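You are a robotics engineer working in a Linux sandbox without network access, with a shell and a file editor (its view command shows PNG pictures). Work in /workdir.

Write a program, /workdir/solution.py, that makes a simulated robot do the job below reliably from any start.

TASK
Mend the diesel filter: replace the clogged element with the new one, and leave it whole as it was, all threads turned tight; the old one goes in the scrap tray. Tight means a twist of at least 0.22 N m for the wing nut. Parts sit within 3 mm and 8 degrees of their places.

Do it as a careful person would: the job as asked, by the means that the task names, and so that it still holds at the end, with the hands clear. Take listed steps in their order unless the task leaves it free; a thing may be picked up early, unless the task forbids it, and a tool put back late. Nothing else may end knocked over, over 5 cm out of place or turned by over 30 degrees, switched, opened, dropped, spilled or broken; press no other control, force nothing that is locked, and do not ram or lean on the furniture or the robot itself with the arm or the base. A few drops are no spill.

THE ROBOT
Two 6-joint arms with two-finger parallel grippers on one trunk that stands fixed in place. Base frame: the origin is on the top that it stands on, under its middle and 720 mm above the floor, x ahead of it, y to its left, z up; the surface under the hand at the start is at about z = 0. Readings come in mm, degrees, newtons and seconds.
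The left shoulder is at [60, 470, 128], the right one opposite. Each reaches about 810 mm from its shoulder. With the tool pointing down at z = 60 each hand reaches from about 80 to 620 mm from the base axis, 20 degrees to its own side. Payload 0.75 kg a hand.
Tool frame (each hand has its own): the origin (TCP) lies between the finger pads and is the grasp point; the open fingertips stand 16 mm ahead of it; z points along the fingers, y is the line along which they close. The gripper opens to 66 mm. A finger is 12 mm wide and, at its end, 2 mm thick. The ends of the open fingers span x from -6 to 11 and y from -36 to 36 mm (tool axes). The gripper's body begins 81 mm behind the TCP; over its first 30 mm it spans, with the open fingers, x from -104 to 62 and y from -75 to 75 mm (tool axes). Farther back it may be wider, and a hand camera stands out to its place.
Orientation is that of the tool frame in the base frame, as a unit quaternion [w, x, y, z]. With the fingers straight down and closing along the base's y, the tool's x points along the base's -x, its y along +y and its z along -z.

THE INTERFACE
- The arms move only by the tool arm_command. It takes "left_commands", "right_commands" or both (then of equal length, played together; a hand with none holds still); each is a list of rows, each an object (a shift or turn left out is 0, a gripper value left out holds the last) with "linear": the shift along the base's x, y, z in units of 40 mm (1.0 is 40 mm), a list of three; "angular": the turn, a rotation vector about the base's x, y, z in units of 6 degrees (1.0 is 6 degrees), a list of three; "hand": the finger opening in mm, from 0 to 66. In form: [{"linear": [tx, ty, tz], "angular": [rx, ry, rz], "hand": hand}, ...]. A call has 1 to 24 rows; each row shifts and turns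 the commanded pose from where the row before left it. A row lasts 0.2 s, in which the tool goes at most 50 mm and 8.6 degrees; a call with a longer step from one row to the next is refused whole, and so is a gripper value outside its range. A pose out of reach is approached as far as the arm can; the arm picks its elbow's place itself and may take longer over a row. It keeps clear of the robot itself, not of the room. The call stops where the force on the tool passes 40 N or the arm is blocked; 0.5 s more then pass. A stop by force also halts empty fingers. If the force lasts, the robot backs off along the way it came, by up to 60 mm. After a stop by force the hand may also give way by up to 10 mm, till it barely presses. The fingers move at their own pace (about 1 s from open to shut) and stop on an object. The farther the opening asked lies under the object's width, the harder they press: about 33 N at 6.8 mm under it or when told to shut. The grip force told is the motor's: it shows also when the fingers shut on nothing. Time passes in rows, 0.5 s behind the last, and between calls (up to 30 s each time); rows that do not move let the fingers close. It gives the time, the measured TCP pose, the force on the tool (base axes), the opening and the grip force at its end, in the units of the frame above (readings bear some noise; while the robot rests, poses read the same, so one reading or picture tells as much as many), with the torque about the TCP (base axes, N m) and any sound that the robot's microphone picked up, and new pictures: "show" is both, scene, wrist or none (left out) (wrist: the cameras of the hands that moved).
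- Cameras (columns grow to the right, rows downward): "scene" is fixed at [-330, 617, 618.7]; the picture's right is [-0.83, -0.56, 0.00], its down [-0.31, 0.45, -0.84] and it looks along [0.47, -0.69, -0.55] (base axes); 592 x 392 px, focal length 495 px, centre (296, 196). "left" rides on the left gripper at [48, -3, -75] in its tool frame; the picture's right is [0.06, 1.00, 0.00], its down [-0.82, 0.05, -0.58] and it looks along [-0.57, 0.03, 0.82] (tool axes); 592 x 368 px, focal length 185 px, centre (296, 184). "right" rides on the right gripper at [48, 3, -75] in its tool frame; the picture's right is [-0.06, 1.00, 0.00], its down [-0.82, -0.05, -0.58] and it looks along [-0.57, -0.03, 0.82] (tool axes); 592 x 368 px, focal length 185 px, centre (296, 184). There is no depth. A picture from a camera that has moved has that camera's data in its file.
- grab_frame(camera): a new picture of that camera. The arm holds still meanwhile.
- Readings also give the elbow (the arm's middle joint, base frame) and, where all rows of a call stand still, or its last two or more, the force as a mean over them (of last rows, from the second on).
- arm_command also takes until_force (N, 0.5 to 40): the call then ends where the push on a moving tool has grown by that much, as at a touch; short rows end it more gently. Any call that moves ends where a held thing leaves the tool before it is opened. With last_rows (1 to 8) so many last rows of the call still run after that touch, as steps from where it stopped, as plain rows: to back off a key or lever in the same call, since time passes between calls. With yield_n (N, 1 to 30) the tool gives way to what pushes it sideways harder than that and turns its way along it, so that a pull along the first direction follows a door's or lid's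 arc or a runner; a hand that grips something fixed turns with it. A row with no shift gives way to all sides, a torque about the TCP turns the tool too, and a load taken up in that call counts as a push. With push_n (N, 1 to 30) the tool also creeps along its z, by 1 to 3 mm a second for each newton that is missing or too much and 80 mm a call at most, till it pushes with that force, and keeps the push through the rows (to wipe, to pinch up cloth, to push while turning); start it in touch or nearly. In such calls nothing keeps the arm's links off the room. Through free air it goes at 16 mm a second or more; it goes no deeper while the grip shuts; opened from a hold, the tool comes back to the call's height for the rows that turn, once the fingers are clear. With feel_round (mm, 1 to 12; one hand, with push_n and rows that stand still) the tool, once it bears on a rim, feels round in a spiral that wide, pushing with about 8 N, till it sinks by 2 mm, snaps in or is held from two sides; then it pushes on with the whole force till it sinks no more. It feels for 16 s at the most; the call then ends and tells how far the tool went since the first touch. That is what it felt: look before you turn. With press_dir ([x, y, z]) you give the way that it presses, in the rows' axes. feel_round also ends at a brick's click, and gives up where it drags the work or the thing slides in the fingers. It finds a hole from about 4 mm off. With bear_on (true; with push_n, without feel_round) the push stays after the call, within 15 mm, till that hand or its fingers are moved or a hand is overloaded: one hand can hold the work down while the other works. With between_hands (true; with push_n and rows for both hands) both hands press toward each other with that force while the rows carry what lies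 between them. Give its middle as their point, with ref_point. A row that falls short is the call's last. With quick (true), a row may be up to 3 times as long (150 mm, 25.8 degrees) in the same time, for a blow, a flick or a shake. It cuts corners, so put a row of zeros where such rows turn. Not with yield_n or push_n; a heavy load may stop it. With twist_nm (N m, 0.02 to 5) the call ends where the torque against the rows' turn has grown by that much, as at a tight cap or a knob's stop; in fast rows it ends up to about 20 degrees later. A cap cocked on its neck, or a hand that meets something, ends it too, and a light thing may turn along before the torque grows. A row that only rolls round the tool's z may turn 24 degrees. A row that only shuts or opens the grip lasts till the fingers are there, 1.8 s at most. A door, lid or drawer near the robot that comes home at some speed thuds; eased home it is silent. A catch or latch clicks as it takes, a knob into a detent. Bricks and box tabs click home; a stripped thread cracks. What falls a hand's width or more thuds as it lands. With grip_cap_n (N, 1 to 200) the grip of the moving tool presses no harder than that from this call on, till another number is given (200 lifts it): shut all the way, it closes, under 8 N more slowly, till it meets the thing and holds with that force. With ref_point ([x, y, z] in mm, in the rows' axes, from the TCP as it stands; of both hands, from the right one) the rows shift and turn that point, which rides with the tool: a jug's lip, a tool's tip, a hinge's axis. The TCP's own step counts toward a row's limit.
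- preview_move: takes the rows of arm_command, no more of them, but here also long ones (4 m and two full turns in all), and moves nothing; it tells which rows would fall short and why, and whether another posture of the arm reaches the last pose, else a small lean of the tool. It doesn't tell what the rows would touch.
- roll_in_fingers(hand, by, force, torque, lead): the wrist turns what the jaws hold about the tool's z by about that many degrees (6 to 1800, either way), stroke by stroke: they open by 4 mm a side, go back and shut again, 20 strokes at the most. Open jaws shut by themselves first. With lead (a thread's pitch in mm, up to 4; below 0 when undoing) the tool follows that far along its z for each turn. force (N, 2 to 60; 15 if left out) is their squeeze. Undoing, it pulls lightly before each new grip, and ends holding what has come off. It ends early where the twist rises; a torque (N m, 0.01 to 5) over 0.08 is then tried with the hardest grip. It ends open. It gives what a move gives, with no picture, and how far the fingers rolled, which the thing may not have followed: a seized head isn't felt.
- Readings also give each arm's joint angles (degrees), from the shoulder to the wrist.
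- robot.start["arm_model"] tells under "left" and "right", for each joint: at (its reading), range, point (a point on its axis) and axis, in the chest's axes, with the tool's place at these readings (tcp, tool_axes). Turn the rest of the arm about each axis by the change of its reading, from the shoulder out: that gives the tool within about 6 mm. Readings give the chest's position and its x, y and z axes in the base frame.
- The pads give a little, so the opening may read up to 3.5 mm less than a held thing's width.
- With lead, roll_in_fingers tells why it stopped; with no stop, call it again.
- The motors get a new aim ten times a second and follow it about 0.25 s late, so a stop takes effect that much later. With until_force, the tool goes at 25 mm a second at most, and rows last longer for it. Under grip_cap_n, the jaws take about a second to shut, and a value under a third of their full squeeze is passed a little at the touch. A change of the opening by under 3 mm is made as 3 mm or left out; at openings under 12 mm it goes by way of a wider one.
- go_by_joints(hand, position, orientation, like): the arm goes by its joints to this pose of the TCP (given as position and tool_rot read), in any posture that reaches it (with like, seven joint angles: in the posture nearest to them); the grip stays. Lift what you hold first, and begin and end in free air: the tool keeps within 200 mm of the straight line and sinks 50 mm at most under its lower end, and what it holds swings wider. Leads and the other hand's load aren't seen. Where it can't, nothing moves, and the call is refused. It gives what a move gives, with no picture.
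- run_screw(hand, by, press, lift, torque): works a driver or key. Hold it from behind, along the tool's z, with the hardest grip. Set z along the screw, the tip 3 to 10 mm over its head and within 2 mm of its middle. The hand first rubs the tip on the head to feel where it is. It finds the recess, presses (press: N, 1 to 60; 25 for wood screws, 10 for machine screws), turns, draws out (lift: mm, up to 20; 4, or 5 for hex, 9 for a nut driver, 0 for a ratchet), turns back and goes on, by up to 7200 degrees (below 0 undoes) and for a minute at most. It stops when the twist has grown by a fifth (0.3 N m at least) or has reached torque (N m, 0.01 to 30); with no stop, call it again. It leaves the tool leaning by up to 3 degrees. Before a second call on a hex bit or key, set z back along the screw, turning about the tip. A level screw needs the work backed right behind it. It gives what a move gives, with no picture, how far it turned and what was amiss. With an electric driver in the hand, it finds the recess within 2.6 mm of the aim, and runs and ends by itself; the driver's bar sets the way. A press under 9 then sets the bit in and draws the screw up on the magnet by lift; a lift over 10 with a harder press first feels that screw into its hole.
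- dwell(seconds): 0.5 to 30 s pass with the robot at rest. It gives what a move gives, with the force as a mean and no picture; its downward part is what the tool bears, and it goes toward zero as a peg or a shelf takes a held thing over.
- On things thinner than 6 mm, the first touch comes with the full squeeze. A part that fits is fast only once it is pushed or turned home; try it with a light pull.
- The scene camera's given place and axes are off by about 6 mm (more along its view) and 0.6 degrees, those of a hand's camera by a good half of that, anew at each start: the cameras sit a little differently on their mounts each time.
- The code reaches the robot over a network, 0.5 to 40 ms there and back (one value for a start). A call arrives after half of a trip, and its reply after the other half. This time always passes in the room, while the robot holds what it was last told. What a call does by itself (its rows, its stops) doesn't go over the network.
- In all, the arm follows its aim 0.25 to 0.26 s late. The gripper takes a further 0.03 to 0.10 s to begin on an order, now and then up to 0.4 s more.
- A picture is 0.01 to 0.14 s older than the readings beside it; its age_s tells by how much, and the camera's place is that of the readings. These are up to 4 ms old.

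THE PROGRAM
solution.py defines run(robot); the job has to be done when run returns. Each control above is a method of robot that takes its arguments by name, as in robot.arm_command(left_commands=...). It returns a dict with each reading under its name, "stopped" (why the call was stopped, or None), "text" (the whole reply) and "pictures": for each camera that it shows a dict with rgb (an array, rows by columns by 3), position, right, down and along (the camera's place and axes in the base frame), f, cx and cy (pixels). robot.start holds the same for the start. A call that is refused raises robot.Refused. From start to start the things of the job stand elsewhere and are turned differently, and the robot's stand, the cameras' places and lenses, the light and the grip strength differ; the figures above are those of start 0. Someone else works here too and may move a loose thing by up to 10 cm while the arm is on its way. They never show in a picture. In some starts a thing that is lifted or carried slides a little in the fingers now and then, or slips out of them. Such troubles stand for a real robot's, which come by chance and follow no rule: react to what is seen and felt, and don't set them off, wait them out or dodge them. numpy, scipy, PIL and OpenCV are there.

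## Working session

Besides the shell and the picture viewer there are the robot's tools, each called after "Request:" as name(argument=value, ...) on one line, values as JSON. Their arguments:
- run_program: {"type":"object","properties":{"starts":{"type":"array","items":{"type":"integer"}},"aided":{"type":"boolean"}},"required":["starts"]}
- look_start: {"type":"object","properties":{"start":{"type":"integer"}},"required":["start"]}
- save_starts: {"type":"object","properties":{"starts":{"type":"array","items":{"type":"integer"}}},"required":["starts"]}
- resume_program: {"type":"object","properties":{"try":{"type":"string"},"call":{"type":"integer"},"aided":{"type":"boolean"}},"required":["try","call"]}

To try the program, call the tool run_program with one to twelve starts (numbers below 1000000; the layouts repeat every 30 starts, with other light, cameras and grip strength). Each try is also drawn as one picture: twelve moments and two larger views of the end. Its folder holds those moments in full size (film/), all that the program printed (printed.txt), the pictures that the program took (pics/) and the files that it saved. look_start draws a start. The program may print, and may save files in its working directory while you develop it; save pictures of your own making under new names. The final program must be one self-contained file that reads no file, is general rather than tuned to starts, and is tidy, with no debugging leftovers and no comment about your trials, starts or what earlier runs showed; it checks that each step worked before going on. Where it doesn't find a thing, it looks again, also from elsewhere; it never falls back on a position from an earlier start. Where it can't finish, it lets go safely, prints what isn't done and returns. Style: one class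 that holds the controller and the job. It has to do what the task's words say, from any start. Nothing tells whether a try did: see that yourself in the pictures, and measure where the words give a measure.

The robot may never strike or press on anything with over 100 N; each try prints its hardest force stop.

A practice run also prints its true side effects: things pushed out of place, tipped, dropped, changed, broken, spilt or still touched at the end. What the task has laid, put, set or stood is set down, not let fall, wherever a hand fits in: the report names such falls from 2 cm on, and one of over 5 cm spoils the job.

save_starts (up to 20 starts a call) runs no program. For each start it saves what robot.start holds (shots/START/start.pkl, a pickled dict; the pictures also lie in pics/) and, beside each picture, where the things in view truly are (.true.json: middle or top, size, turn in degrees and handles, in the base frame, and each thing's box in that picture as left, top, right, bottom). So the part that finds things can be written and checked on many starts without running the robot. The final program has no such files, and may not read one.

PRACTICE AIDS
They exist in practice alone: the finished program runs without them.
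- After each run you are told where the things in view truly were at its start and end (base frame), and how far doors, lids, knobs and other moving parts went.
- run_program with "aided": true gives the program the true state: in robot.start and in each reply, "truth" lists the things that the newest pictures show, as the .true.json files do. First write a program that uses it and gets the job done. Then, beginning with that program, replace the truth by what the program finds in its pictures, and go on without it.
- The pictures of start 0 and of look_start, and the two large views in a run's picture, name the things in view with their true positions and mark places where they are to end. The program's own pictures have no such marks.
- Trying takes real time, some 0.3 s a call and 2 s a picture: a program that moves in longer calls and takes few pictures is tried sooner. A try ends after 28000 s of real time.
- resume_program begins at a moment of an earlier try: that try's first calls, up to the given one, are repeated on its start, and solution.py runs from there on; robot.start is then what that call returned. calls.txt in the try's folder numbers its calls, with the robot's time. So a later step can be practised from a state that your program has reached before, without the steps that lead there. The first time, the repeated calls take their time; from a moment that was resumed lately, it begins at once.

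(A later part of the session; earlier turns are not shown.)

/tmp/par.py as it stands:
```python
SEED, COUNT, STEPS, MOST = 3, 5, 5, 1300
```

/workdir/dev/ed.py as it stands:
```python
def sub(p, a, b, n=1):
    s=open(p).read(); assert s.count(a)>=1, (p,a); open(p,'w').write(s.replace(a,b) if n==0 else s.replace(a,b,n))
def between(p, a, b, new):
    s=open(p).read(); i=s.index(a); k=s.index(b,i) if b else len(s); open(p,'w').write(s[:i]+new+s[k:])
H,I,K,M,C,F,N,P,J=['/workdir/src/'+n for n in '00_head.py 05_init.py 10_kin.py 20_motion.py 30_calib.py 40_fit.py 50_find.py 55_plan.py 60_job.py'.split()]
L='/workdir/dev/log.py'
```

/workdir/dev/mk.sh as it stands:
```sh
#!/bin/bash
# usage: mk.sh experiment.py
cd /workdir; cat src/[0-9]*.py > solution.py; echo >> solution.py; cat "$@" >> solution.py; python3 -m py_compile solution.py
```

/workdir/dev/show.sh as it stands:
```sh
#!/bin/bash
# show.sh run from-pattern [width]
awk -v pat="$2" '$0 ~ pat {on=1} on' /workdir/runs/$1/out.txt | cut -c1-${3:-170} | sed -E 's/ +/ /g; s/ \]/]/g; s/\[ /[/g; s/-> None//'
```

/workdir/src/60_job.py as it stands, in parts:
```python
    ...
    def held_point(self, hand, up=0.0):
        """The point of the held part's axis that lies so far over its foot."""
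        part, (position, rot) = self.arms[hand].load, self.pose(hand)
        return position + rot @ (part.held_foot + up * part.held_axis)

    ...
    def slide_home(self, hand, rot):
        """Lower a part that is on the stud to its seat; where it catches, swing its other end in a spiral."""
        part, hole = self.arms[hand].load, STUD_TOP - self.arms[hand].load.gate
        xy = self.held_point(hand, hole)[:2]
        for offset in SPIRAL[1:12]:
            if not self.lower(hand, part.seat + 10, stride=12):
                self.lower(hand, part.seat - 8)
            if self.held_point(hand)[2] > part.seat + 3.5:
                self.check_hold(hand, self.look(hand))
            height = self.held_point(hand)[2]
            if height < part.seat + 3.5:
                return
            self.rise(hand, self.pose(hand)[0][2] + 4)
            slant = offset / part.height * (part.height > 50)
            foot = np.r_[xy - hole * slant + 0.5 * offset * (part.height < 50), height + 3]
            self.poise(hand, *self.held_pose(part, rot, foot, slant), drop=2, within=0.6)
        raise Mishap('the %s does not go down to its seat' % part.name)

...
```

Request:
run_program(starts=[500,501,502,503,504,505,506,507], aided=true)

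```text
start 500: the program ran to its end; ended at 1085 s after 910 calls; force stops 0; side effects: none; picture: runs/056_start500/film.png
truly, at the start (base frame, mm): filter head middle [166.0, -21.0, 72.0], turned -98.0 degrees; new element middle [131.0, 179.0, 39.0], turned 25.0 degrees; filter cover middle [166.0, -21.0, 87.0], turned -98.0 degrees; wing nut middle [166.0, -21.0, 147.0], turned -98.0 degrees; scrap top [97.0, -253.0, 4.0], turned -109.0 degrees; thick short bolt middle [502.0, 419.0, 11.0], turned 67.0 degrees; scrap tray middle [97.0, -253.0, 18.0], turned -109.0 degrees; big nut middle [519.0, 471.0, 9.0], turned -70.0 degrees; thin short bolt middle [528.0, 455.0, 9.0], turned 105.0 degrees; leaflet middle [432.0, -31.0, 133.0], turned -96.0 degrees; ball stud middle [594.0, 462.0, 16.0], turned to -0.0 degrees (shut 0.0, open 22.0); ball joint middle [630.0, 447.0, 14.0], turned 122.0 degrees; long bright bolt middle [638.0, 494.0, 13.0], turned 86.0 degrees; filter board middle [86.0, 221.0, 11.0], turned -103.0 degrees
truly, at the end (base frame, mm): filter head middle [167.0, -24.0, 72.0], turned -99.0 degrees; filter cover middle [166.0, -24.0, 87.0], turned -99.0 degrees; copper washer middle [167.0, -24.0, 135.0], turned -95.0 degrees; wing nut middle [167.0, -24.0, 147.0], turned 26.0 degrees; clogged element middle [96.0, -252.0, 34.0], turned -20.0 degrees; scrap top [97.0, -253.0, 4.0], turned -109.0 degrees; scrap tray middle [97.0, -253.0, 18.0], turned -109.0 degrees; filter board middle [86.0, 221.0, 11.0], turned -103.0 degrees; thick short bolt middle [502.0, 419.0, 11.0], turned 67.0 degrees; leaflet middle [432.0, -31.0, 133.0], turned -96.0 degrees; thin short bolt middle [528.0, 455.0, 9.0], turned 105.0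 degrees
truly, parts that move: ball stud turns from 0 (shut) to 22 (open) degrees: -0 at the start, -0 to -0 on the way, -0 at the end
Trying again: the spring does not stand where it should.
The filter is mended and the old element is in the scrap tray.

start 501: the program ran to its end; ended at 932 s after 823 calls; force stops 0; side effects: none; picture: runs/056_start501/film.png
truly, at the start (base frame, mm): filter head middle [203.0, 4.0, 72.0], turned -108.0 degrees; new element middle [141.0, 252.0, 39.0], turned -127.0 degrees; filter cover middle [203.0, 4.0, 87.0], turned -108.0 degrees; copper washer middle [203.0, 4.0, 135.0], turned -108.0 degrees; wing nut middle [203.0, 4.0, 147.0], turned -108.0 degrees; scrap top [115.0, -232.0, 4.0], turned -67.0 degrees; leaflet middle [472.0, 13.0, 133.0], turned -101.0 degrees; scrap tray middle [115.0, -232.0, 18.0], turned -67.0 degrees; filter board middle [112.0, 225.0, 11.0], turned -127.0 degrees
truly, at the end (base frame, mm): filter head middle [201.0, 11.0, 72.0], turned -109.0 degrees; filter cover middle [201.0, 11.0, 87.0], turned -109.0 degrees; copper washer middle [200.0, 11.0, 135.0], turned -95.0 degrees; wing nut middle [201.0, 11.0, 147.0], turned 2.0 degrees; clogged element middle [115.0, -229.0, 34.0], turned -134.0 degrees; scrap top [115.0, -232.0, 4.0], turned -67.0 degrees; scrap tray middle [115.0, -232.0, 18.0], turned -67.0 degrees; filter board middle [112.0, 225.0, 11.0], turned -127.0 degrees; thick short bolt middle [502.0, 469.0, 11.0], turned 67.0 degrees; leaflet middle [472.0, 13.0, 133.0], turned -101.0 degrees
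The filter is mended and the old element is in the scrap tray.

start 502: the program ran to its end; ended at 958 s after 846 calls; force stops 0; side effects: none; picture: runs/056_start502/film.png
truly, at the start (base frame, mm): filter head middle [227.0, -22.0, 72.0], turned -107.0 degrees; new element middle [166.0, 200.0, 39.0], turned 68.0 degrees; filter cover middle [227.0, -22.0, 87.0], turned -107.0 degrees; copper washer middle [227.0, -22.0, 135.0], turned -107.0 degrees; wing nut middle [227.0, -22.0, 147.0], turned -107.0 degrees; scrap top [59.0, -223.0, 4.0], turned -104.0 degrees; leaflet middle [437.0, -70.0, 133.0], turned -89.0 degrees; pebble middle [611.0, -347.0, 4.0], turned -13.0 degrees; filter board middle [127.0, 219.0, 11.0], turned -75.0 degrees; tile chip middle [647.0, -380.0, 4.0], turned 42.0 degrees; scrap tray middle [59.0, -223.0, 18.0], turned -104.0 degrees
truly, at the end (base frame, mm): filter head middle [226.0, -25.0, 72.0], turned -107.0 degrees; new element middle [226.0, -24.0, 70.0], turned 65.0 degrees; filter spring middle [226.0, -23.0, 110.0], turned -118.0 degrees; filter cover middle [227.0, -25.0, 87.0], turned -107.0 degrees; copper washer middle [227.0, -25.0, 135.0], turned -107.0 degrees; wing nut middle [226.0, -25.0, 147.0], turned 21.0 degrees; clogged element middle [60.0, -223.0, 34.0], turned -164.0 degrees; scrap top [59.0, -223.0, 4.0], turned -104.0 degrees; filter board middle [127.0, 219.0, 11.0], turned -75.0 degrees; scrap tray middle [59.0, -223.0, 18.0], turned -104.0 degrees; thick short bolt middle [502.0, 419.0, 11.0], turned 67.0 degrees; leaflet middle [437.0, -70.0, 133.0], turned -89.0 degrees; thin short bolt middle [528.0, 455.0, 9.0], turned 105.0 degrees
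The filter is mended and the old element is in the scrap tray.

start 503: the program ran to its end; ended at 981 s after 836 calls; force stops 0; side effects: none; picture: runs/056_start503/film.png
truly, at the start (base frame, mm): filter head middle [139.0, 21.0, 72.0], turned -100.0 degrees; new element middle [84.0, 275.0, 39.0], turned -147.0 degrees; filter cover middle [139.0, 21.0, 87.0], turned -100.0 degrees; wing nut middle [139.0, 21.0, 147.0], turned -100.0 degrees; scrap top [51.0, -216.0, 4.0], turned -88.0 degrees; leaflet middle [403.0, -21.0, 133.0], turned -73.0 degrees; scrap tray middle [51.0, -216.0, 18.0], turned -88.0 degrees; pebble middle [561.0, -297.0, 4.0], turned -13.0 degrees; pebble middle [600.0, -127.0, 5.0], turned 53.0 degrees; filter board middle [35.0, 266.0, 11.0], turned -90.0 degrees; tile chip middle [597.0, -330.0, 4.0], turned 42.0 degrees
truly, at the end (base frame, mm): filter head middle [137.0, 26.0, 72.0], turned -100.0 degrees; filter cover middle [137.0, 26.0, 87.0], turned -100.0 degrees; copper washer middle [137.0, 27.0, 135.0], turned -103.0 degrees; wing nut middle [137.0, 26.0, 147.0], turned 3.0 degrees; clogged element middle [51.0, -215.0, 34.0], turned -148.0 degrees; scrap top [51.0, -216.0, 4.0], turned -88.0 degrees; scrap tray middle [51.0, -216.0, 18.0], turned -88.0 degrees; filter board middle [35.0, 266.0, 11.0], turned -90.0 degrees; thick short bolt middle [452.0, 469.0, 11.0], turned 67.0 degrees; thin short bolt middle [478.0, 505.0, 9.0], turned 105.0 degrees; leaflet middle [403.0, -21.0, 133.0], turned -73.0 degrees; pebble middle [561.0, -297.0, 4.0], turned -13.0 degrees
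truly, parts that move: ball stud turns from 0 (shut) to 22 (open) degrees: -0 at the start, -0 to -0 on the way, -0 at the end
The filter is mended and the old element is in the scrap tray.

start 504: the program ran to its end; ended at 982 s after 822 calls; force stops 0; side effects: none; picture: runs/056_start504/film.png
truly, at the start (base frame, mm): filter head middle [130.0, 11.0, 72.0], turned 83.0 degrees; new element middle [59.0, -196.0, 39.0], turned -54.0 degrees; filter cover middle [130.0, 11.0, 87.0], turned 83.0 degrees; copper washer middle [130.0, 11.0, 135.0], turned 83.0 degrees; wing nut middle [130.0, 11.0, 147.0], turned 83.0 degrees; scrap top [128.0, 239.0, 4.0], turned 122.0 degrees; scrap tray middle [128.0, 239.0, 18.0], turned 122.0 degrees; filter board middle [100.0, -224.0, 11.0], turned 102.0 degrees
truly, at the end (base frame, mm): filter head middle [129.0, 15.0, 72.0], turned 83.0 degrees; filter cover middle [130.0, 15.0, 87.0], turned -172.0 degrees; copper washer middle [129.0, 15.0, 135.0], turned 76.0 degrees; wing nut middle [129.0, 15.0, 147.0], turned -175.0 degrees; clogged element middle [128.0, 237.0, 34.0], turned 46.0 degrees; scrap top [128.0, 239.0, 4.0], turned 122.0 degrees; scrap tray middle [128.0, 239.0, 18.0], turned 122.0 degrees; filter board middle [100.0, -224.0, 11.0], turned 102.0 degrees
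The filter is mended and the old element is in the scrap tray.

start 505: the program ran to its end; ended at 1038 s after 892 calls; force stops 0; side effects: none; picture: runs/056_start505/film.png
truly, at the start (base frame, mm): filter head middle [167.0, -54.0, 72.0], turned 95.0 degrees; new element middle [138.0, -226.0, 39.0], turned 24.0 degrees; filter cover middle [167.0, -54.0, 87.0], turned 95.0 degrees; copper washer middle [167.0, -54.0, 135.0], turned 95.0 degrees; wing nut middle [167.0, -54.0, 147.0], turned 95.0 degrees; scrap top [117.0, 226.0, 4.0], turned 58.0 degrees; filter board middle [137.0, -286.0, 11.0], turned 84.0 degrees; scrap tray middle [117.0, 226.0, 18.0], turned 58.0 degrees
truly, at the end (base frame, mm): filter head middle [167.0, -55.0, 72.0], turned 95.0 degrees; filter cover middle [167.0, -54.0, 87.0], turned 86.0 degrees; copper washer middle [166.0, -55.0, 135.0], turned 99.0 degrees; wing nut middle [167.0, -55.0, 147.0], turned -152.0 degrees; clogged element middle [117.0, 226.0, 34.0], turned 144.0 degrees; filter board middle [137.0, -286.0, 11.0], turned 84.0 degrees; scrap tray middle [117.0, 226.0, 18.0], turned 58.0 degrees
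Trying again: the cover does not stand where it should.
The filter is mended and the old element is in the scrap tray.

start 506: the program ran to its end; ended at 1199 s after 1068 calls; force stops 0; side effects: none; picture: runs/056_start506/film.png
truly, at the start (base frame, mm): filter head middle [239.0, -35.0, 72.0], turned -81.0 degrees; new element middle [177.0, 244.0, 39.0], turned 76.0 degrees; filter cover middle [239.0, -35.0, 87.0], turned -81.0 degrees; copper washer middle [239.0, -35.0, 135.0], turned -81.0 degrees; wing nut middle [239.0, -35.0, 147.0], turned -81.0 degrees; scrap top [51.0, -249.0, 4.0], turned -109.0 degrees; thick short bolt middle [502.0, 419.0, 11.0], turned 67.0 degrees; big nut middle [519.0, 471.0, 9.0], turned -70.0 degrees; thin short bolt middle [528.0, 455.0, 9.0], turned 105.0 degrees; ball stud middle [594.0, 462.0, 16.0], turned to -0.0 degrees (shut 0.0, open 22.0); bolt nut middle [611.0, 520.0, 12.0], turned -94.0 degrees; ball joint middle [630.0, 447.0, 14.0], turned 122.0 degrees; long bright bolt middle [638.0, 494.0, 13.0], turned 86.0 degrees; pebble middle [611.0, -347.0, 4.0], turned -13.0 degrees; longer dark bolt middle [649.0, 517.0, 13.0], turned -94.0 degrees; longest bolt middle [665.0, 538.0, 12.0], turned 85.0 degrees
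truly, at the end (base frame, mm): filter head middle [236.0, -41.0, 72.0], turned -82.0 degrees; new element middle [236.0, -41.0, 70.0], turned 68.0 degrees; filter spring middle [235.0, -42.0, 110.0], turned -108.0 degrees; filter cover middle [237.0, -41.0, 87.0], turned -81.0 degrees; copper washer middle [236.0, -41.0, 135.0], turned -89.0 degrees; wing nut middle [236.0, -41.0, 147.0], turned 28.0 degrees; clogged element middle [50.0, -247.0, 34.0], turned 9.0 degrees; scrap top [51.0, -249.0, 4.0], turned -109.0 degrees; filter board middle [117.0, 230.0, 11.0], turned -90.0 degrees; scrap tray middle [51.0, -249.0, 18.0], turned -109.0 degrees; leaflet middle [458.0, -79.0, 133.0], turned -93.0 degrees; thick short bolt middle [502.0, 419.0, 11.0], turned 67.0 degrees; thin short bolt middle [528.0, 455.0, 9.0], turned 105.0 degrees
truly, parts that move: ball stud turns from 0 (shut) to 22 (open) degrees: -0 at the start, -0 to -0 on the way, -0 at the end
Trying again: the spring does not go down to its seat.
The filter is mended and the old element is in the scrap tray.

start 507: the program ran to its end; ended at 1053 s after 887 calls; force stops 0; side effects: none; picture: runs/056_start507/film.png
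truly, at the start (base frame, mm): filter head middle [161.0, -10.0, 72.0], turned 124.0 degrees; new element middle [159.0, -197.0, 39.0], turned 157.0 degrees; filter cover middle [161.0, -10.0, 87.0], turned 124.0 degrees; wing nut middle [161.0, -10.0, 147.0], turned 124.0 degrees; scrap top [110.0, 223.0, 4.0], turned 117.0 degrees; scrap tray middle [110.0, 223.0, 18.0], turned 117.0 degrees; filter board middle [130.0, -243.0, 11.0], turned 64.0 degrees
truly, at the end (base frame, mm): filter head middle [160.0, -8.0, 72.0], turned 123.0 degrees; filter cover middle [161.0, -8.0, 87.0], turned 123.0 degrees; wing nut middle [160.0, -8.0, 147.0], turned -179.0 degrees; clogged element middle [112.0, 222.0, 34.0], turned 78.0 degrees; scrap top [110.0, 223.0, 4.0], turned 117.0 degrees; filter board middle [130.0, -243.0, 11.0], turned 64.0 degrees; scrap tray middle [110.0, 223.0, 18.0], turned 117.0 degrees
truly, parts that move: ball stud turns from 0 (shut) to 22 (open) degrees: -0 at the start, -0 to -0 on the way, -0 at the end
The filter is mended and the old element is in the scrap tray.
```

```bash
cd /workdir; for s in 500 505; do echo == $s; grep -E "PRINT|changes|examined|> (recover|search|rescue)|handy" runs/056_start$s/out.txt | cut -c1-170; done; echo == 506; dev/show.sh 056_start506 '> mount .spring' 200 | grep -v -E "^ ?(RSS|fit_stud)" | sed -E 's/\| head.*(spring \[[^]]*\] y-?[0-9]+ t[0-9]+).*/\1/' | cut -c1-150| head -120
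```

```text
== 500
PRINT Trying again: the spring does not stand where it should.
> recover (spring) [call 451, 556 s]
  > search (spring) [call 452, 556 s]
    changes [326. 264.] [230. 284.] [204. 272.] [300. 252.] TRUE ([332.0, 270.0, 10.0], 0)
    examined ([233.69 287.11], (0), 18) -> 0.16
    examined ([326. 264.], (0), 18) -> 1.50
  handy (spring) -> True 
PRINT The filter is mended and the old element is in the scrap tray.
== 505
PRINT Trying again: the cover does not stand where it should.
> recover (cover) [call 536, 649 s]
  > search (cover) [call 537, 650 s]
    changes [248. 156.] [202. 112.] [198. 162.] [252. 106.] TRUE ([243.0, 160.0, 47.0], 0)
    examined ([200.35 120.05], (0), 39.17) -> 1.45
  handy (cover) -> True 
PRINT The filter is mended and the old element is in the scrap tray.
== 506
> mount (spring) [call 454, 565 s]
 > fetch (right, spring) [call 454, 565 s]
 plan_grip (right, spring) -> (R, 6.75) | n0 at [234.76 -334.91 294.35] F [-2.2, -1.7, -2.7] w 66.0 g 0
 view 49 call 459 tcp [286.42 -289.15 190.11] spring [289, -285, 10] y-63 t0
 view 50 call 462 tcp [286.4 -289. 73.27] spring [289, -285, 10] y-63 t0
 pose 2.26 [286.3 -288.1] L0 axis [0. 0. 1.]
 fit_part (spring, [286.28 -288.13 -0.]) -> [285.94 -289.11 -0.] 
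 > grasp (right, spring, R) [call 462, 573 s]
 poise (right, [285.94 -289.11 41.], R)  | n2 at [285.89 -288.86 40.32] F [1.3, 0.4, 1.6] w 33.9 g 0 miss [-0.05 0.25 -0.68]
 sink (right, 21.00) -> False | n3 at [286.16 -288.89 21.1] F [0.3, 1.0, 2.0] w 33.9 g 0
 shut_on (right, spring)  | n1 at [286.24 -288.88 19.9] F [1.1, -0.2, 2.5] w 15.6 g 31
 > find_tip (right, R) [call 469, 585 s]
 HELD spring thought 171.2 true 169.0 tilt 0
 view 51 call 474 tcp [237.3 -38.11 191.12] spring [238, -34, 179] y-75 t0
 fit_held (view, spring) -> ([1.2 0.16 20.44], [0.01 0. -1.], 0.40) 
 poise (right, [237.18 -38.68 167.9], R)  | n6 at [236.88 -38.95 167.93] F [2.8, 7.7, 0.2] w 15.3 g 31 miss [-0.29 -0.27 0.03]
 sink (right, 156.90, 1.00) -> False | n12 at [237.89 -39.43 156.92] F [0.6, -0.5, 1.8] w 15.3 g 31
 > slide_home (right, R) [call 492, 606 s]
 sink (right, 129.90, 12) -> False | n3 at [237.99 -39. 130.] F [0.1, -0.4, 2.0] w 15.3 g 31
 sink (right, 111.90, 1.00) -> True | n7 at [238.31 -37.87 124.17] F [2.0, 1.8, 9.5] w 15.3 g 31
 HELD spring thought 104.3 true 100.0 tilt 1
 view 52 call 504 tcp [238.31 -37.87 124.17] spring [239, -34, 110] y-75 t1
 fit_held (view, spring) -> ([0.14 -0.03 19.93], [0. 0. -1.], 0.44) 
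 poise (right, [237.65 -39.11 127.17], R)  | n4 at [237.66 -39.46 127.11] F [2.8, 7.2, -0.1] w 15.3 g 31 miss [0.01 -0.36 -0.07]
 sink (right, 129.90, 12) -> False | n0 at [237.66 -39.46 127.11] F [2.8, 7.2, -0.1] w 15.3 g 31
 sink (right, 111.90, 1.00) -> True | n5 at [237.42 -38.07 124.38] F [-0.1, -1.9, 7.7] w 15.3 g 31
 HELD spring thought 104.5 true 100.0 tilt 1
 view 53 call 516 tcp [237.42 -38.07 124.38] spring [238, -34, 110] y-75 t1
 fit_held (view, spring) -> ([0.42 0.05 19.83], [-0. 0. -1.], 0.32) 
 poise (right, [238.04 -40.05 127.38], R)  | n6 at [238.44 -40.58 125.1] F [0.4, 2.1, 2.3] w 15.3 g 31 miss [0.4 -0.53 -2.27]
 sink (right, 129.90, 12) -> False | n0 at [238.44 -40.58 125.1] F [0.4, 2.1, 2.3] w 15.3 g 31
 sink (right, 111.90, 1.00) -> True | n4 at [238.14 -39.97 124.29] F [0.6, 0.7, 9.3] w 15.3 g 31
 HELD spring thought 104.4 true 100.0 tilt 1
 view 54 call 529 tcp [238.14 -39.97 124.29] spring [239, -36, 110] y-75 t1
 fit_held (view, spring) -> ([0.24 0.05 19.96], [0. 0. -1.], 0.44) 
 poise (right, [238.46 -38.79 127.29], R)  | n2 at [238.38 -38.46 126.61] F [2.5, 5.8, -0.4] w 15.3 g 31 miss [-0.07 0.33 -0.69]
 sink (right, 129.90, 12) -> False | n0 at [238.38 -38.46 126.61] F [2.5, 5.8, -0.4] w 15.3 g 31
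 sink (right, 111.90, 1.00) -> True | n4 at [238.68 -38.19 124.26] F [1.5, 2.5, 10.0] w 15.3 g 31
 HELD spring thought 104.3 true 100.0 tilt 1
 view 55 call 538 tcp [238.67 -38.08 124.25] spring [239, -34, 110] y-75 t1
 fit_held (view, spring) -> ([0.71 -0.08 19.63], [-0.01 0. -1.], 0.48) 
 poise (right, [237.19 -39.13 127.24], R)  | n4 at [236.9 -38.96 127.1] F [0.9, -0.6, 2.3] w 15.3 g 31 miss [-0.29 0.17 -0.14]
 sink (right, 129.63, 12) -> False | n0 at [236.9 -38.96 127.1] F [0.9, -0.6, 2.3] w 15.3 g 31
 sink (right, 111.63, 1.00) -> True | n4 at [237.1 -38.57 124.2] F [0.9, 1.5, 9.5] w 15.3 g 31
 HELD spring thought 104.5 true 100.0 tilt 1
 view 56 call 549 tcp [237.01 -38.37 124.09] spring [238, -35, 110] y-75 t1
 fit_held (view, spring) -> ([0.24 0.06 19.53], [0. 0. -1.], 0.36) 
 poise (right, [238.92 -39.52 127.09], R)  | n6 at [238.85 -39.1 128.71] F [3.0, 7.2, 0.6] w 15.3 g 31 miss [-0.07 0.41 1.61]
 sink (right, 129.63, 12) -> False | n0 at [238.85 -39.1 128.71] F [3.0, 7.2, 0.6] w 15.3 g 31
 sink (right, 111.63, 1.00) -> True | n5 at [239.18 -39.18 124.09] F [-1.0, 1.1, 8.2] w 15.3 g 31
 HELD spring thought 104.5 true 100.0 tilt 1
 view 57 call 563 tcp [239.18 -39.08 124.09] spring [240, -36, 110] y-75 t1
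 fit_held (view, spring) -> ([0.17 -0.01 19.43], [-0. 0. -1.], 0.44) 
 poise (right, [237.79 -37.91 127.09], R)  | n4 at [238.2 -37.4 128.93] F [1.4, 3.1, 0.3] w 15.3 g 31 miss [0.42 0.51 1.85]
 sink (right, 129.62, 12) -> False | n0 at [238.2 -37.4 128.93] F [1.4, 3.1, 0.3] w 15.3 g 31
 sink (right, 111.62, 1.00) -> True | n6 at [238.28 -37.49 124.39] F [-0.9, -2.2, 7.8] w 15.3 g 31
 HELD spring thought 104.8 true 100.0 tilt 1
 view 58 call 576 tcp [238.29 -37.39 124.39] spring [239, -34, 110] y-75 t1
 fit_held (view, spring) -> ([0.58 -0.17 19.47], [-0. 0. -1.], 0.52) 
 poise (right, [237.39 -40.12 127.39], R)  | n4 at [237.83 -40.58 128.54] F [3.0, 6.9, 0.5] w 15.3 g 31 miss [0.44 -0.46 1.15]
 sink (right, 129.47, 12) -> False | n0 at [237.83 -40.58 128.54] F [3.0, 6.9, 0.5] w 15.3 g 31
 sink (right, 111.47, 1.00) -> True | n3 at [237.64 -41.07 124.13] F [0.8, 1.7, 8.2] w 15.3 g 31
 HELD spring thought 104.7 true 100.0 tilt 1
 view 59 call 586 tcp [237.64 -41.07 124.13] spring [238, -37, 110] y-75 t1
 fit_held (view, spring) -> ([0.78 -0.27 19.47], [-0. 0. -1.], 0.32) 
 poise (right, [239.14 -38.63 127.13], R)  | n2 at [239.35 -39.01 126.72] F [-2.7, -6.1, -0.3] w 15.3 g 31 miss [0.22 -0.39 -0.41]
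 sink (right, 129.47, 12) -> False | n0 at [239.35 -39.01 126.72] F [-2.7, -6.1, -0.3] w 15.3 g 31
 sink (right, 111.47, 1.00) -> True | n4 at [238.7 -38.21 124.22] F [0.3, 1.6, 8.0] w 15.3 g 31
 HELD spring thought 104.8 true 100.0 tilt 1
 view 60 call 595 tcp [238.7 -38.21 124.22] spring [240, -35, 110] y-75 t1
 fit_held (view, spring) -> ([0.3 -0.13 19.34], [-0. 0. -1.], 0.40) 
 poise (right, [236.69 -38.55 127.23], R)  | n10 at [235.2 -39.26 125.53] F [1.8, 3.1, 1.5] w 15.3 g 31 miss [-1.5 -0.71 -1.7]
 sink (right, 129.47, 12) -> False | n0 at [235.2 -39.26 125.53] F [1.8, 3.1, 1.5] w 15.3 g 31
 sink (right, 111.47, 1.00) -> True | n4 at [235.51 -38.64 124.2] F [-0.5, 0.1, 8.3] w 15.3 g 31
 HELD spring thought 104.7 true 100.0 tilt 1
 view 61 call 612 tcp [235.51 -38.64 124.2] spring [236, -35, 110] y-75 t1
 fit_held (view, spring) -> ([0.82 -0.2 19.62], [0. 0. -1.], 0.44) 
 poise (right, [238.55 -40.35 127.2], R)  | n8 at [239.22 -40.68 126.91] F [0.1, 1.2, 2.4] w 15.3 g 31 miss [0.68 -0.33 -0.29]
 sink (right, 129.47, 12) -> False | n0 at [239.22 -40.68 126.91] F [0.1, 1.2, 2.4] w 15.3 g 31
 sink (right, 111.47, 1.00) -> True | n4 at [238.82 -40.67 124.29] F [0.4, 1.2, 7.5] w 15.3 g 31
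 HELD spring thought 104.8 true 100.0 tilt 1
 view 62 call 627 tcp [238.82 -40.67 124.29] spring [240, -37, 110] y-75 t1
 fit_held (view, spring) -> ([0.53 -0.16 19.53], [0. 0. -1.], 0.48) 
 poise (right, [238.38 -37.69 127.29], R)  | n4 at [238.79 -37.89 129.] F [2.5, 5.9, 1.4] w 15.3 g 31 miss [0.4 -0.2 1.71]
PRINT Trying again: the spring does not go down to its seat.
> recover (spring) [call 632, 723 s]
 > empty_hand (right) [call 632, 723 s]
 parking_spot (right, spring, 0.02, False) -> (108.13, [284. -288. 0.], 84.09) | n0 at [238.79 -37.89 129.] F [2.5, 5.9, 1.4] w 15.3 g 31
 > set_down (right, [284. -288. 0.], 84.09) [call 632, 723 s]
 HELD spring thought 171.4 true 165.0 tilt 1
 view 63 call 637 tcp [284.13 -288.94 190.94] spring [288, -284, 174] y-59 t1
 fit_held (view, spring) -> ([0.28 -0.25 19.54], [0. 0. -1.], 0.44) 
 sink (right, 25.54) -> False | n2 at [284.07 -287.04 25.72] F [0.3, 0.0, 6.2] w 15.3 g 30
 sink (right, 5.54) -> True | n2 at [284.26 -286.84 25.51] F [-3.1, -2.3, 15.4] w 15.3 g 30
 let_go (right)  | n2 at [284.77 -286.66 26.34] F [-3.0, -2.6, -0.2] w 34.5 g 0
 view 64 call 648 tcp [285.05 -287.5 74.2] spring [289, -282, 10] y-58 t0
 pose 2.22 [285.1 -285.7] L0 axis [0. 0. 1.]
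 fit_part (spring, [285.09 -285.7 0.]) -> [285.05 -285.6 -0.] 
> mount (spring) [call 648, 742 s]
 > fetch (right, spring) [call 648, 742 s]
 plan_grip (right, spring) -> (R, 12.31) | n0 at [285.05 -287.5 74.2] F [1.1, 1.1, -3.7] w 34.5 g 0
 view 65 call 653 tcp [284.94 -285.38 190.6] spring [289, -282, 10] y-58 t0
 view 66 call 656 tcp [284.58 -286.72 73.58] spring [289, -282, 10] y-58 t0
 pose 2.23 [285. -286.3] L0 axis [0. 0. 1.]
 fit_part (spring, [285.05 -286.3 -0.]) -> [284.95 -285.95 -0.] 
 > grasp (right, spring, R) [call 656, 751 s]
 poise (right, [284.95 -285.95 41.], R)  | n6 at [284.78 -286.4 41.71] F [-0.3, -0.4, 2.8] w 34.5 g 0 miss [-0.17 -0.45 0.71]
 sink (right, 21.00) -> False | n2 at [285.65 -285.85 20.91] F [-0.1, 0.1, 2.8] w 34.5 g 0
 shut_on (right, spring)  | n1 at [285.84 -285.74 19.81] F [0.5, 1.5, 5.4] w 15.6 g 31
 > find_tip (right, R) [call 666, 767 s]
 HELD spring thought 169.0 true 169.0 tilt 0
 view 67 call 670 tcp [237. -38.3 188.85] spring [238, -35, 178] y-107 t0
 fit_held (view, spring) -> ([1.15 0.1 20.29], [0.01 0. -1.], 0.40) 
 poise (right, [236.95 -39.22 167.81], R)  | n4 at [237.1 -39.05 169.24] F [1.6, 5.6, 1.1] w 15.6 g 31 miss [0.15 0.17 1.44]
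 sink (right, 156.81, 1.00) -> False | n12 at [236.8 -39.23 155.93] F [-0.3, 0.2, 2.1] w 15.6 g 31
 > slide_home (right, R) [call 686, 785 s]
 sink (right, 129.81, 12) -> False | n3 at [236.53 -38.65 129.43] F [0.8, 0.4, 1.8] w 15.6 g 32
 sink (right, 111.81, 1.00) -> True | n10 at [236.32 -38.74 120.] F [0.4, 1.3, 9.5] w 15.6 g 31
 let_go (right)  | n2 at [236.8 -39.33 121.53] F [-1.7, -3.5, -2.1] w 34.5 g 0
 > inspect (right, spring) [call 701, 798 s]
```

```bash
cd /workdir; python3 - <<'E'
exec(open('dev/ed.py').read())
sub(J,'''        xy = self.held_point(hand, hole)[:2]
''','''        xy, seated = self.held_point(hand, hole)[:2], part.seat + (9 if part.name == 'spring' else 3.5)
''')
sub(J,'''            if self.held_point(hand)[2] > part.seat + 3.5:
''','''            if self.held_point(hand)[2] > seated:
''')
sub(J,'''            if height < part.seat + 3.5:
''','''            if height < seated:
''')
E
echo "SEED, COUNT, STEPS, MOST = 11, 3, 10, 1800" > /tmp/par.py; dev/mk.sh dev/log.py dev/exp_slip.py /tmp/par.py
```

```text
(no output)
```

Request:
run_program(starts=[510,511,512,513,514,515], aided=true)

```text
start 510: the program ran to its end; ended at 2164 s after 1333 calls; force stops 0; side effects: none; picture: runs/057_start510/film.png
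truly, at the start (base frame, mm): filter head middle [153.0, 61.0, 72.0], turned -85.0 degrees; new element middle [90.0, 302.0, 39.0], turned -43.0 degrees; filter cover middle [153.0, 61.0, 87.0], turned -85.0 degrees; copper washer middle [153.0, 61.0, 135.0], turned -85.0 degrees; wing nut middle [153.0, 61.0, 147.0], turned -85.0 degrees; scrap top [108.0, -226.0, 4.0], turned -114.0 degrees; leaflet middle [401.0, 20.0, 133.0], turned -95.0 degrees; scrap tray middle [108.0, -226.0, 18.0], turned -114.0 degrees; filter board middle [79.0, 291.0, 11.0], turned -77.0 degrees; pebble middle [600.0, -127.0, 5.0], turned 53.0 degrees; thick short bolt middle [452.0, 469.0, 11.0], turned 67.0 degrees
truly, at the end (base frame, mm): filter head middle [153.0, 61.0, 72.0], turned -85.0 degrees; new element middle [90.0, 302.0, 39.0], turned -43.0 degrees; filter spring middle [153.0, 61.0, 110.0], turned -85.0 degrees; filter cover middle [213.0, 456.0, 45.0], turned 114.0 degrees; copper washer middle [225.0, 268.0, 2.0], turned -7.0 degrees; wing nut middle [232.0, 200.0, 11.0], turned 158.0 degrees; clogged element middle [153.0, 61.0, 70.0], turned -85.0 degrees; scrap top [108.0, -226.0, 4.0], turned -114.0 degrees; scrap tray middle [108.0, -226.0, 18.0], turned -114.0 degrees; filter board middle [79.0, 291.0, 11.0], turned -77.0 degrees; thick short bolt middle [452.0, 469.0, 11.0], turned 67.0 degrees; thin short bolt middle [478.0, 505.0, 9.0], turned 105.0 degrees; leaflet middle [401.0, 20.0, 133.0], turned -95.0 degrees; big nut middle [469.0, 521.0, 9.0], turned -70.0 degrees
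truly, parts that move: ball stud turns from 0 (shut) to 22 (open) degrees: -0 at the start, -0 to -0 on the way, -0 at the end
DROP strip(wing nut) [235. 194. 152.]
Trying again: the wing nut has left the fingers.
Trying again: the wing nut does not stand where it should.
Trying again: the wing nut does not stand where it should.
Trying again: the wing nut has left the fingers.
Trying again: the wing nut does not stand where it should.
Trying again: the fingers met something beside the wing nut.
Trying again: the wing nut does not stand where it should.
Trying again: the wing nut has left the fingers.
DROP strip(washer) [228. 287. 190.]
Trying again: the washer has left the fingers.
DROP strip(cover) [280. 274. 236.]
Trying again: the cover has left the fingers.
Trying again: the left arm did not get there: out of reach.
Stopped: the cover does not show. Not done: take off the cover; take off the spring; put the old element in the scrap tray; put on the new element; put on the spring; put on the cover; put on the washer; screw the wing nut tight; see that the old element is still in the scrap tray.

start 511: the program ran to its end; ended at 1486 s after 1203 calls; force stops 0; side effects: none; picture: runs/057_start511/film.png
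truly, at the start (base frame, mm): filter head middle [221.0, -49.0, 72.0], turned -93.0 degrees; new element middle [86.0, 207.0, 39.0], turned 1.0 degrees; filter cover middle [221.0, -49.0, 87.0], turned -93.0 degrees; copper washer middle [221.0, -49.0, 135.0], turned -93.0 degrees; wing nut middle [221.0, -49.0, 147.0], turned -93.0 degrees; scrap top [98.0, -265.0, 4.0], turned -109.0 degrees; leaflet middle [425.0, -78.0, 133.0], turned -98.0 degrees; thick short bolt middle [502.0, 369.0, 11.0], turned 67.0 degrees; scrap tray middle [98.0, -265.0, 18.0], turned -109.0 degrees; big nut middle [519.0, 421.0, 9.0], turned -70.0 degrees; thin short bolt middle [528.0, 405.0, 9.0], turned 105.0 degrees; ball stud middle [594.0, 412.0, 16.0], turned to -0.0 degrees (shut 0.0, open 22.0); bolt nut middle [611.0, 470.0, 12.0], turned -94.0 degrees; mount bracket middle [250.0, 796.0, 25.0], turned -90.0 degrees
truly, at the end (base frame, mm): filter head middle [219.0, -55.0, 72.0], turned -94.0 degrees; new element middle [220.0, -54.0, 70.0], turned 12.0 degrees; filter spring middle [221.0, -55.0, 110.0], turned -66.0 degrees; filter cover middle [219.0, -54.0, 87.0], turned -95.0 degrees; copper washer middle [219.0, -55.0, 135.0], turned -84.0 degrees; wing nut middle [219.0, -55.0, 147.0], turned 17.0 degrees; clogged element middle [96.0, -263.0, 34.0], turned -34.0 degrees; scrap top [98.0, -265.0, 4.0], turned -109.0 degrees; scrap tray middle [98.0, -265.0, 18.0], turned -109.0 degrees; filter board middle [127.0, 144.0, 11.0], turned -90.0 degrees; leaflet middle [425.0, -78.0, 133.0], turned -98.0 degrees; thick short bolt middle [502.0, 369.0, 11.0], turned 67.0 degrees; thin short bolt middle [528.0, 405.0, 9.0], turned 105.0 degrees; big nut middle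 [519.0, 421.0, 9.0], turned -70.0 degrees
truly, parts that move: ball stud turns from 0 (shut) to 22 (open) degrees: -0 at the start, -0 to -0 on the way, -0 at the end
DROP strip(wing nut) [ 247. -246.   24.]
DROP scrap(old element) [223. -53. 152.]
Trying again: the old element has left the fingers.
DROP fasten(wing nut) [ 248. -245.  146.]
Trying again: the wing nut has left the fingers.
Trying again: the wing nut does not stand where it should.
Trying again: the fingers did not shut on the wing nut.
Trying again: the wing nut has left the fingers.
The filter is mended and the old element is in the scrap tray.

start 512: the program ran to its end; ended at 1130 s after 988 calls; force stops 0; side effects: none; picture: runs/057_start512/film.png
truly, at the start (base frame, mm): filter head middle [142.0, -41.0, 72.0], turned -65.0 degrees; new element middle [159.0, 156.0, 39.0], turned 49.0 degrees; filter cover middle [142.0, -41.0, 87.0], turned -65.0 degrees; wing nut middle [142.0, -41.0, 147.0], turned -65.0 degrees; scrap top [77.0, -271.0, 4.0], turned -84.0 degrees; thick short bolt middle [502.0, 419.0, 11.0], turned 67.0 degrees; big nut middle [519.0, 471.0, 9.0], turned -70.0 degrees; thin short bolt middle [528.0, 455.0, 9.0], turned 105.0 degrees; ball stud middle [594.0, 462.0, 16.0], turned to -0.0 degrees (shut 0.0, open 22.0); bolt nut middle [611.0, 520.0, 12.0], turned -94.0 degrees; ball joint middle [630.0, 447.0, 14.0], turned 122.0 degrees; long bright bolt middle [638.0, 494.0, 13.0], turned 86.0 degrees; leaflet middle [453.0, -77.0, 133.0], turned -91.0 degrees; longer dark bolt middle [649.0, 517.0, 13.0], turned -94.0 degrees; longest bolt middle [665.0, 538.0, 12.0], turned 85.0 degrees; bolt nut middle [672.0, 492.0, 13.0],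 turned 86.0 degrees
truly, at the end (base frame, mm): filter head middle [142.0, -41.0, 72.0], turned -65.0 degrees; new element middle [143.0, -42.0, 70.0], turned 40.0 degrees; filter spring middle [143.0, -39.0, 110.0], turned -64.0 degrees; filter cover middle [142.0, -41.0, 87.0], turned -65.0 degrees; copper washer middle [142.0, -42.0, 135.0], turned -78.0 degrees; wing nut middle [142.0, -41.0, 147.0], turned 21.0 degrees; clogged element middle [79.0, -270.0, 34.0], turned -118.0 degrees; scrap top [77.0, -271.0, 4.0], turned -84.0 degrees; filter board middle [130.0, 217.0, 11.0], turned -94.0 degrees; scrap tray middle [77.0, -271.0, 18.0], turned -84.0 degrees; leaflet middle [453.0, -77.0, 133.0], turned -91.0 degrees; thick short bolt middle [502.0, 419.0, 11.0], turned 67.0 degrees; thin short bolt middle [528.0, 455.0, 9.0], turned 105.0 degrees
truly, parts that move: ball stud turns from 0 (shut) to 22 (open) degrees: -0 at the start, -0 to -0 on the way, -0 at the end
DROP scrap(old element) [140. -30. 187.]
Trying again: the old element has left the fingers.
DROP mount(spring) [286. -91. 114.]
Trying again: the spring has left the fingers.
DROP mount(cover) [ 294. -363.  198.]
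Trying again: the cover has left the fingers.
The filter is mended and the old element is in the scrap tray.

start 513: the program ran to its end; ended at 1288 s after 1063 calls; force stops 0; side effects: df old was dropped, not set down; df bowl was dropped, not set down; picture: runs/057_start513/film.png
truly, at the start (base frame, mm): filter head middle [129.0, 31.0, 72.0], turned -101.0 degrees; new element middle [34.0, 212.0, 39.0], turned 145.0 degrees; filter cover middle [129.0, 31.0, 87.0], turned -101.0 degrees; copper washer middle [129.0, 31.0, 135.0], turned -101.0 degrees; wing nut middle [129.0, 31.0, 147.0], turned -101.0 degrees; scrap top [99.0, -169.0, 4.0], turned -80.0 degrees; leaflet middle [395.0, 74.0, 133.0], turned -80.0 degrees; scrap tray middle [99.0, -169.0, 18.0], turned -80.0 degrees; pebble middle [600.0, -127.0, 5.0], turned 53.0 degrees; filter board middle [34.0, 242.0, 11.0], turned -70.0 degrees; thick short bolt middle [452.0, 469.0, 11.0], turned 67.0 degrees
truly, at the end (base frame, mm): filter head middle [128.0, 35.0, 72.0], turned -101.0 degrees; filter cover middle [129.0, 35.0, 87.0], turned 78.0 degrees; copper washer middle [129.0, 35.0, 135.0], turned -103.0 degrees; wing nut middle [128.0, 35.0, 147.0], turned 4.0 degrees; clogged element middle [99.0, -168.0, 34.0], turned -139.0 degrees; scrap top [99.0, -169.0, 4.0], turned -80.0 degrees; scrap tray middle [99.0, -169.0, 18.0], turned -80.0 degrees; filter board middle [34.0, 242.0, 11.0], turned -70.0 degrees; leaflet middle [395.0, 74.0, 133.0], turned -80.0 degrees
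DROP strip(cover) [ 228. -116.  239.]
Trying again: the cover has left the fingers.
DROP scrap(old element) [126.  42. 218.]
Trying again: the old element has left the fingers.
DROP mount(cover) [184. -49. 239.]
Trying again: the cover has left the fingers.
Trying again: the cover does not stand where it should.
The filter is mended and the old element is in the scrap tray.

start 514: the program ran to its end; ended at 1224 s after 1005 calls; force stops 0; side effects: none; picture: runs/057_start514/film.png
truly, at the start (base frame, mm): filter head middle [175.0, 33.0, 72.0], turned -106.0 degrees; new element middle [119.0, 301.0, 39.0], turned -39.0 degrees; filter cover middle [175.0, 33.0, 87.0], turned -106.0 degrees; wing nut middle [175.0, 33.0, 147.0], turned -106.0 degrees; scrap top [146.0, -172.0, 4.0], turned -62.0 degrees; leaflet middle [453.0, -1.0, 133.0], turned -81.0 degrees; scrap tray middle [146.0, -172.0, 18.0], turned -62.0 degrees; filter board middle [163.0, 244.0, 11.0], turned -83.0 degrees; pebble middle [650.0, -127.0, 5.0], turned 53.0 degrees; pebble middle [611.0, -297.0, 4.0], turned -13.0 degrees
truly, at the end (base frame, mm): filter head middle [175.0, 32.0, 72.0], turned -106.0 degrees; filter cover middle [175.0, 33.0, 87.0], turned -137.0 degrees; copper washer middle [175.0, 33.0, 135.0], turned -99.0 degrees; wing nut middle [175.0, 32.0, 147.0], turned 0.0 degrees; clogged element middle [143.0, -173.0, 34.0], turned -153.0 degrees; scrap top [146.0, -172.0, 4.0], turned -62.0 degrees; filter board middle [163.0, 244.0, 11.0], turned -83.0 degrees; scrap tray middle [146.0, -172.0, 18.0], turned -62.0 degrees; thick short bolt middle [502.0, 469.0, 11.0], turned 67.0 degrees; thin short bolt middle [528.0, 505.0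, 9.0], turned 105.0 degrees; leaflet middle [453.0, -1.0, 133.0], turned -81.0 degrees
truly, parts that move: ball stud turns from 0 (shut) to 22 (open) degrees: -0 at the start, -0 to -0 on the way, -0 at the end
DROP strip(spring) [185. 217. 191.]
Trying again: the spring has left the fingers.
Trying again: the cover does not stand where it should.
DROP mount(cover) [287. -42. 201.]
Trying again: the cover has left the fingers.
DROP mount(washer) [ 14. 162.  98.]
Trying again: the washer has left the fingers.
The filter is mended and the old element is in the scrap tray.

start 515: the program ran to its end; ended at 2690 s after 1800 calls; force stops 1, the hardest at 40 N; side effects: df nut is still touched; picture: runs/057_start515/film.png
truly, at the start (base frame, mm): filter head middle [160.0, 31.0, 72.0], turned -85.0 degrees; new element middle [74.0, 301.0, 39.0], turned 161.0 degrees; filter cover middle [160.0, 31.0, 87.0], turned -85.0 degrees; wing nut middle [160.0, 31.0, 147.0], turned -85.0 degrees; scrap top [86.0, -226.0, 4.0], turned -118.0 degrees; leaflet middle [406.0, 53.0, 133.0], turned -107.0 degrees; scrap tray middle [86.0, -226.0, 18.0], turned -118.0 degrees; filter board middle [78.0, 244.0, 11.0], turned -82.0 degrees
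truly, at the end (base frame, mm): filter head middle [159.0, 31.0, 72.0], turned -85.0 degrees; filter cover middle [159.0, 32.0, 87.0], turned -79.0 degrees; copper washer middle [159.0, 32.0, 136.0], turned -84.0 degrees; wing nut middle [159.0, 31.0, 148.0], turned 174.0 degrees; clogged element middle [86.0, -224.0, 34.0], turned -35.0 degrees; scrap top [86.0, -226.0, 4.0], turned -118.0 degrees; leaflet middle [406.0, 53.0, 133.0], turned -107.0 degrees; filter board middle [78.0, 244.0, 11.0], turned -82.0 degrees; scrap tray middle [86.0, -226.0, 18.0], turned -118.0 degrees
truly, parts that move: ball stud turns from 0 (shut) to 22 (open) degrees: -0 at the start, -0 to -0 on the way, -0 at the end
DROP strip(washer) [171.  56. 185.]
Trying again: the washer has left the fingers.
Trying again: the fingers did not shut on the washer.
DROP strip(cover) [ 224. -148.  146.]
Trying again: the cover has left the fingers.
Trying again: the right arm did not get there: stopped in row 1 (right hand): the force on the tool passed its limit at 40 N (the readings are from after the stop); the commanded pose is now the measured one.
DROP mount(cover) [ 224. -148.   98.]
Trying again: the cover has shifted in the fingers.
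, line 260, in command
    reply = self.robot.arm_command(**{hand + '_commands': rows})
  File "solution.py", line 1962, in arm_command
    return call(**kw)
  File "solution.py", line 1870, in g
    if s.n > MOST: raise KeyboardInterrupt
                   ^^^^^^^^^^^^^^^^^^^^^^^
KeyboardInterrupt
```

```bash
cd /workdir; dev/show.sh 057_start513 'DROP' 260 | grep -E "DROP|PRINT|^ ?> (recover|rescue|strip|scrap|mount|fasten|set_down|take_off|empty)|HELD|let_go|handy|inspect ->|examined|changes|!!|plan_rescue" | cut -c1-150 | head -90
```

```text
DROP strip(cover) [227.7, -116.3, 239.4]
PRINT Trying again: the cover has left the fingers.
> recover (cover) [call 275, 361 s]
 changes [238. -142.] [248. -94.] [232. -32.] [260. -186.] TRUE ([214.0, -98.0, 47.0], 0)
 examined ([238. -142.], (0), 39.17) -> 1.29
 handy (cover) -> True 
> strip (cover) [call 297, 389 s]
> strip (spring) [call 303, 400 s]
 > take_off (right, spring) [call 303, 400 s]
 > set_down (right, [260. -240. 0.], 4.00) [call 321, 428 s]
 HELD spring thought 169.2 true 170.0 tilt 1
 let_go (right)  | n2 at [262.87 -239.74 19.21] F [-1.1, -1.9, 1.9] w 33.7 g 0
> scrap (old element) [call 348, 457 s]
 > take_off (right, old element) [call 348, 457 s]
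DROP scrap(old element) [125.8, 41.5, 217.7]
PRINT Trying again: the old element has left the fingers.
> recover (old element) [call 367, 484 s]
 inspect -> True 
> scrap (old element) [call 372, 488 s]
 > take_off (right, old element) [call 372, 488 s]
 HELD old element thought 169.0 true 169.0 tilt 0
 > set_down (right, [95. -167.5 4.], 38.40) [call 392, 513 s]
 HELD old element thought 169.2 true 169.0 tilt 0
 let_go (right)  | n2 at [96.37 -166.44 52.71] F [-1.0, 0.4, -1.8] w 62.4 g 0
> mount (new element) [call 424, 544 s]
 HELD new element thought 166.8 true 167.0 tilt 0
 let_go (left)  | n2 at [126.18 34.33 89.76] F [-1.1, 3.4, -0.4] w 61.5 g 0
 inspect -> True 
> mount (spring) [call 496, 623 s]
 HELD spring thought 169.9 true 169.0 tilt 1
 HELD spring thought 128.8 true 128.0 tilt 0
 let_go (right)  | n2 at [127.53 34.77 120.88] F [1.1, 9.7, 0.7] w 34.3 g 0
 inspect -> True 
> mount (cover) [call 563, 690 s]
 !! call 586 ['heard: thud']
DROP mount(cover) [183.5, -49.4, 239.2]
PRINT Trying again: the cover has left the fingers.
> recover (cover) [call 589, 725 s]
 inspect -> False 
 changes [238. -142.] [248. -38.] [260. -86.] [214. -2.] TRUE ([253.0, -89.0, 29.0], 90)
 examined ([238. -142.], (0), 39.17) -> 1.39
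 handy (cover) -> False 
 > rescue (cover) [call 632, 783 s]
 plan_rescue (cover) -> (285.27, right, R, [206.1 -75.28 29.], [0.95 -0.31 0.]) 
 > empty_hand (right) [call 645, 811 s]
 > set_down (right, [248. -144. 0.], -74.96) [call 645, 811 s]
 HELD cover thought 229.7 true 197.0 tilt 90
 let_go (right)  | n2 at [251.01 -155.65 34.93] F [1.8, 4.3, -1.4] w 66.0 g 0
PRINT Trying again: the cover does not stand where it should.
> recover (cover) [call 666, 837 s]
 changes [246. -148.] [246. -34.] [262. -82.] [212. 2.] TRUE ([251.0, -145.0, 29.0], 90)
 examined ([248.24 -144.14], (0), 39.17) -> 1.50
 handy (cover) -> False 
 > rescue (cover) [call 689, 866 s]
 plan_rescue (cover) -> (82.14, right, R, [232.52 -99.44 29.], [0.31 -0.95 0.]) 
 > empty_hand (right) [call 704, 894 s]
 > set_down (right, [224. -120. 0.], -40.10) [call 704, 894 s]
 HELD cover thought 167.5 true 160.0 tilt 10
 let_go (right)  | n2 at [226.13 -122.04 73.01] F [-2.5, -2.3, -0.1] w 66.0 g 0
> mount (cover) [call 728, 924 s]
 HELD cover thought 166.4 true 166.0 tilt 0
 let_go (right)  | n2 at [127.89 34.38 109.6] F [0.2, 7.8, -0.5] w 66.0 g 0
 inspect -> True 
> mount (washer) [call 801, 1003 s]
 HELD washer thought 171.8 true 171.0 tilt 0
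 let_go (left)  | n2 at [127.51 33.59 150.53] F [-1.1, 3.8, -1.2] w 40.3 g 0
 inspect -> True 
> fasten (wing nut) [call 860, 1064 s]
 HELD wing nut thought 167.7 true 167.0 tilt 1
 let_go (left)  | n2 at [126.33 35.1 157.82] F [0.7, -2.2, -0.4] w 57.6 g 0
 inspect -> True 
> scrap (old element) [call 1053, 1277 s]
PRINT The filter is mended and the old element is in the scrap tray.
 > empty_hand (right) [call 1060, 1282 s]
```

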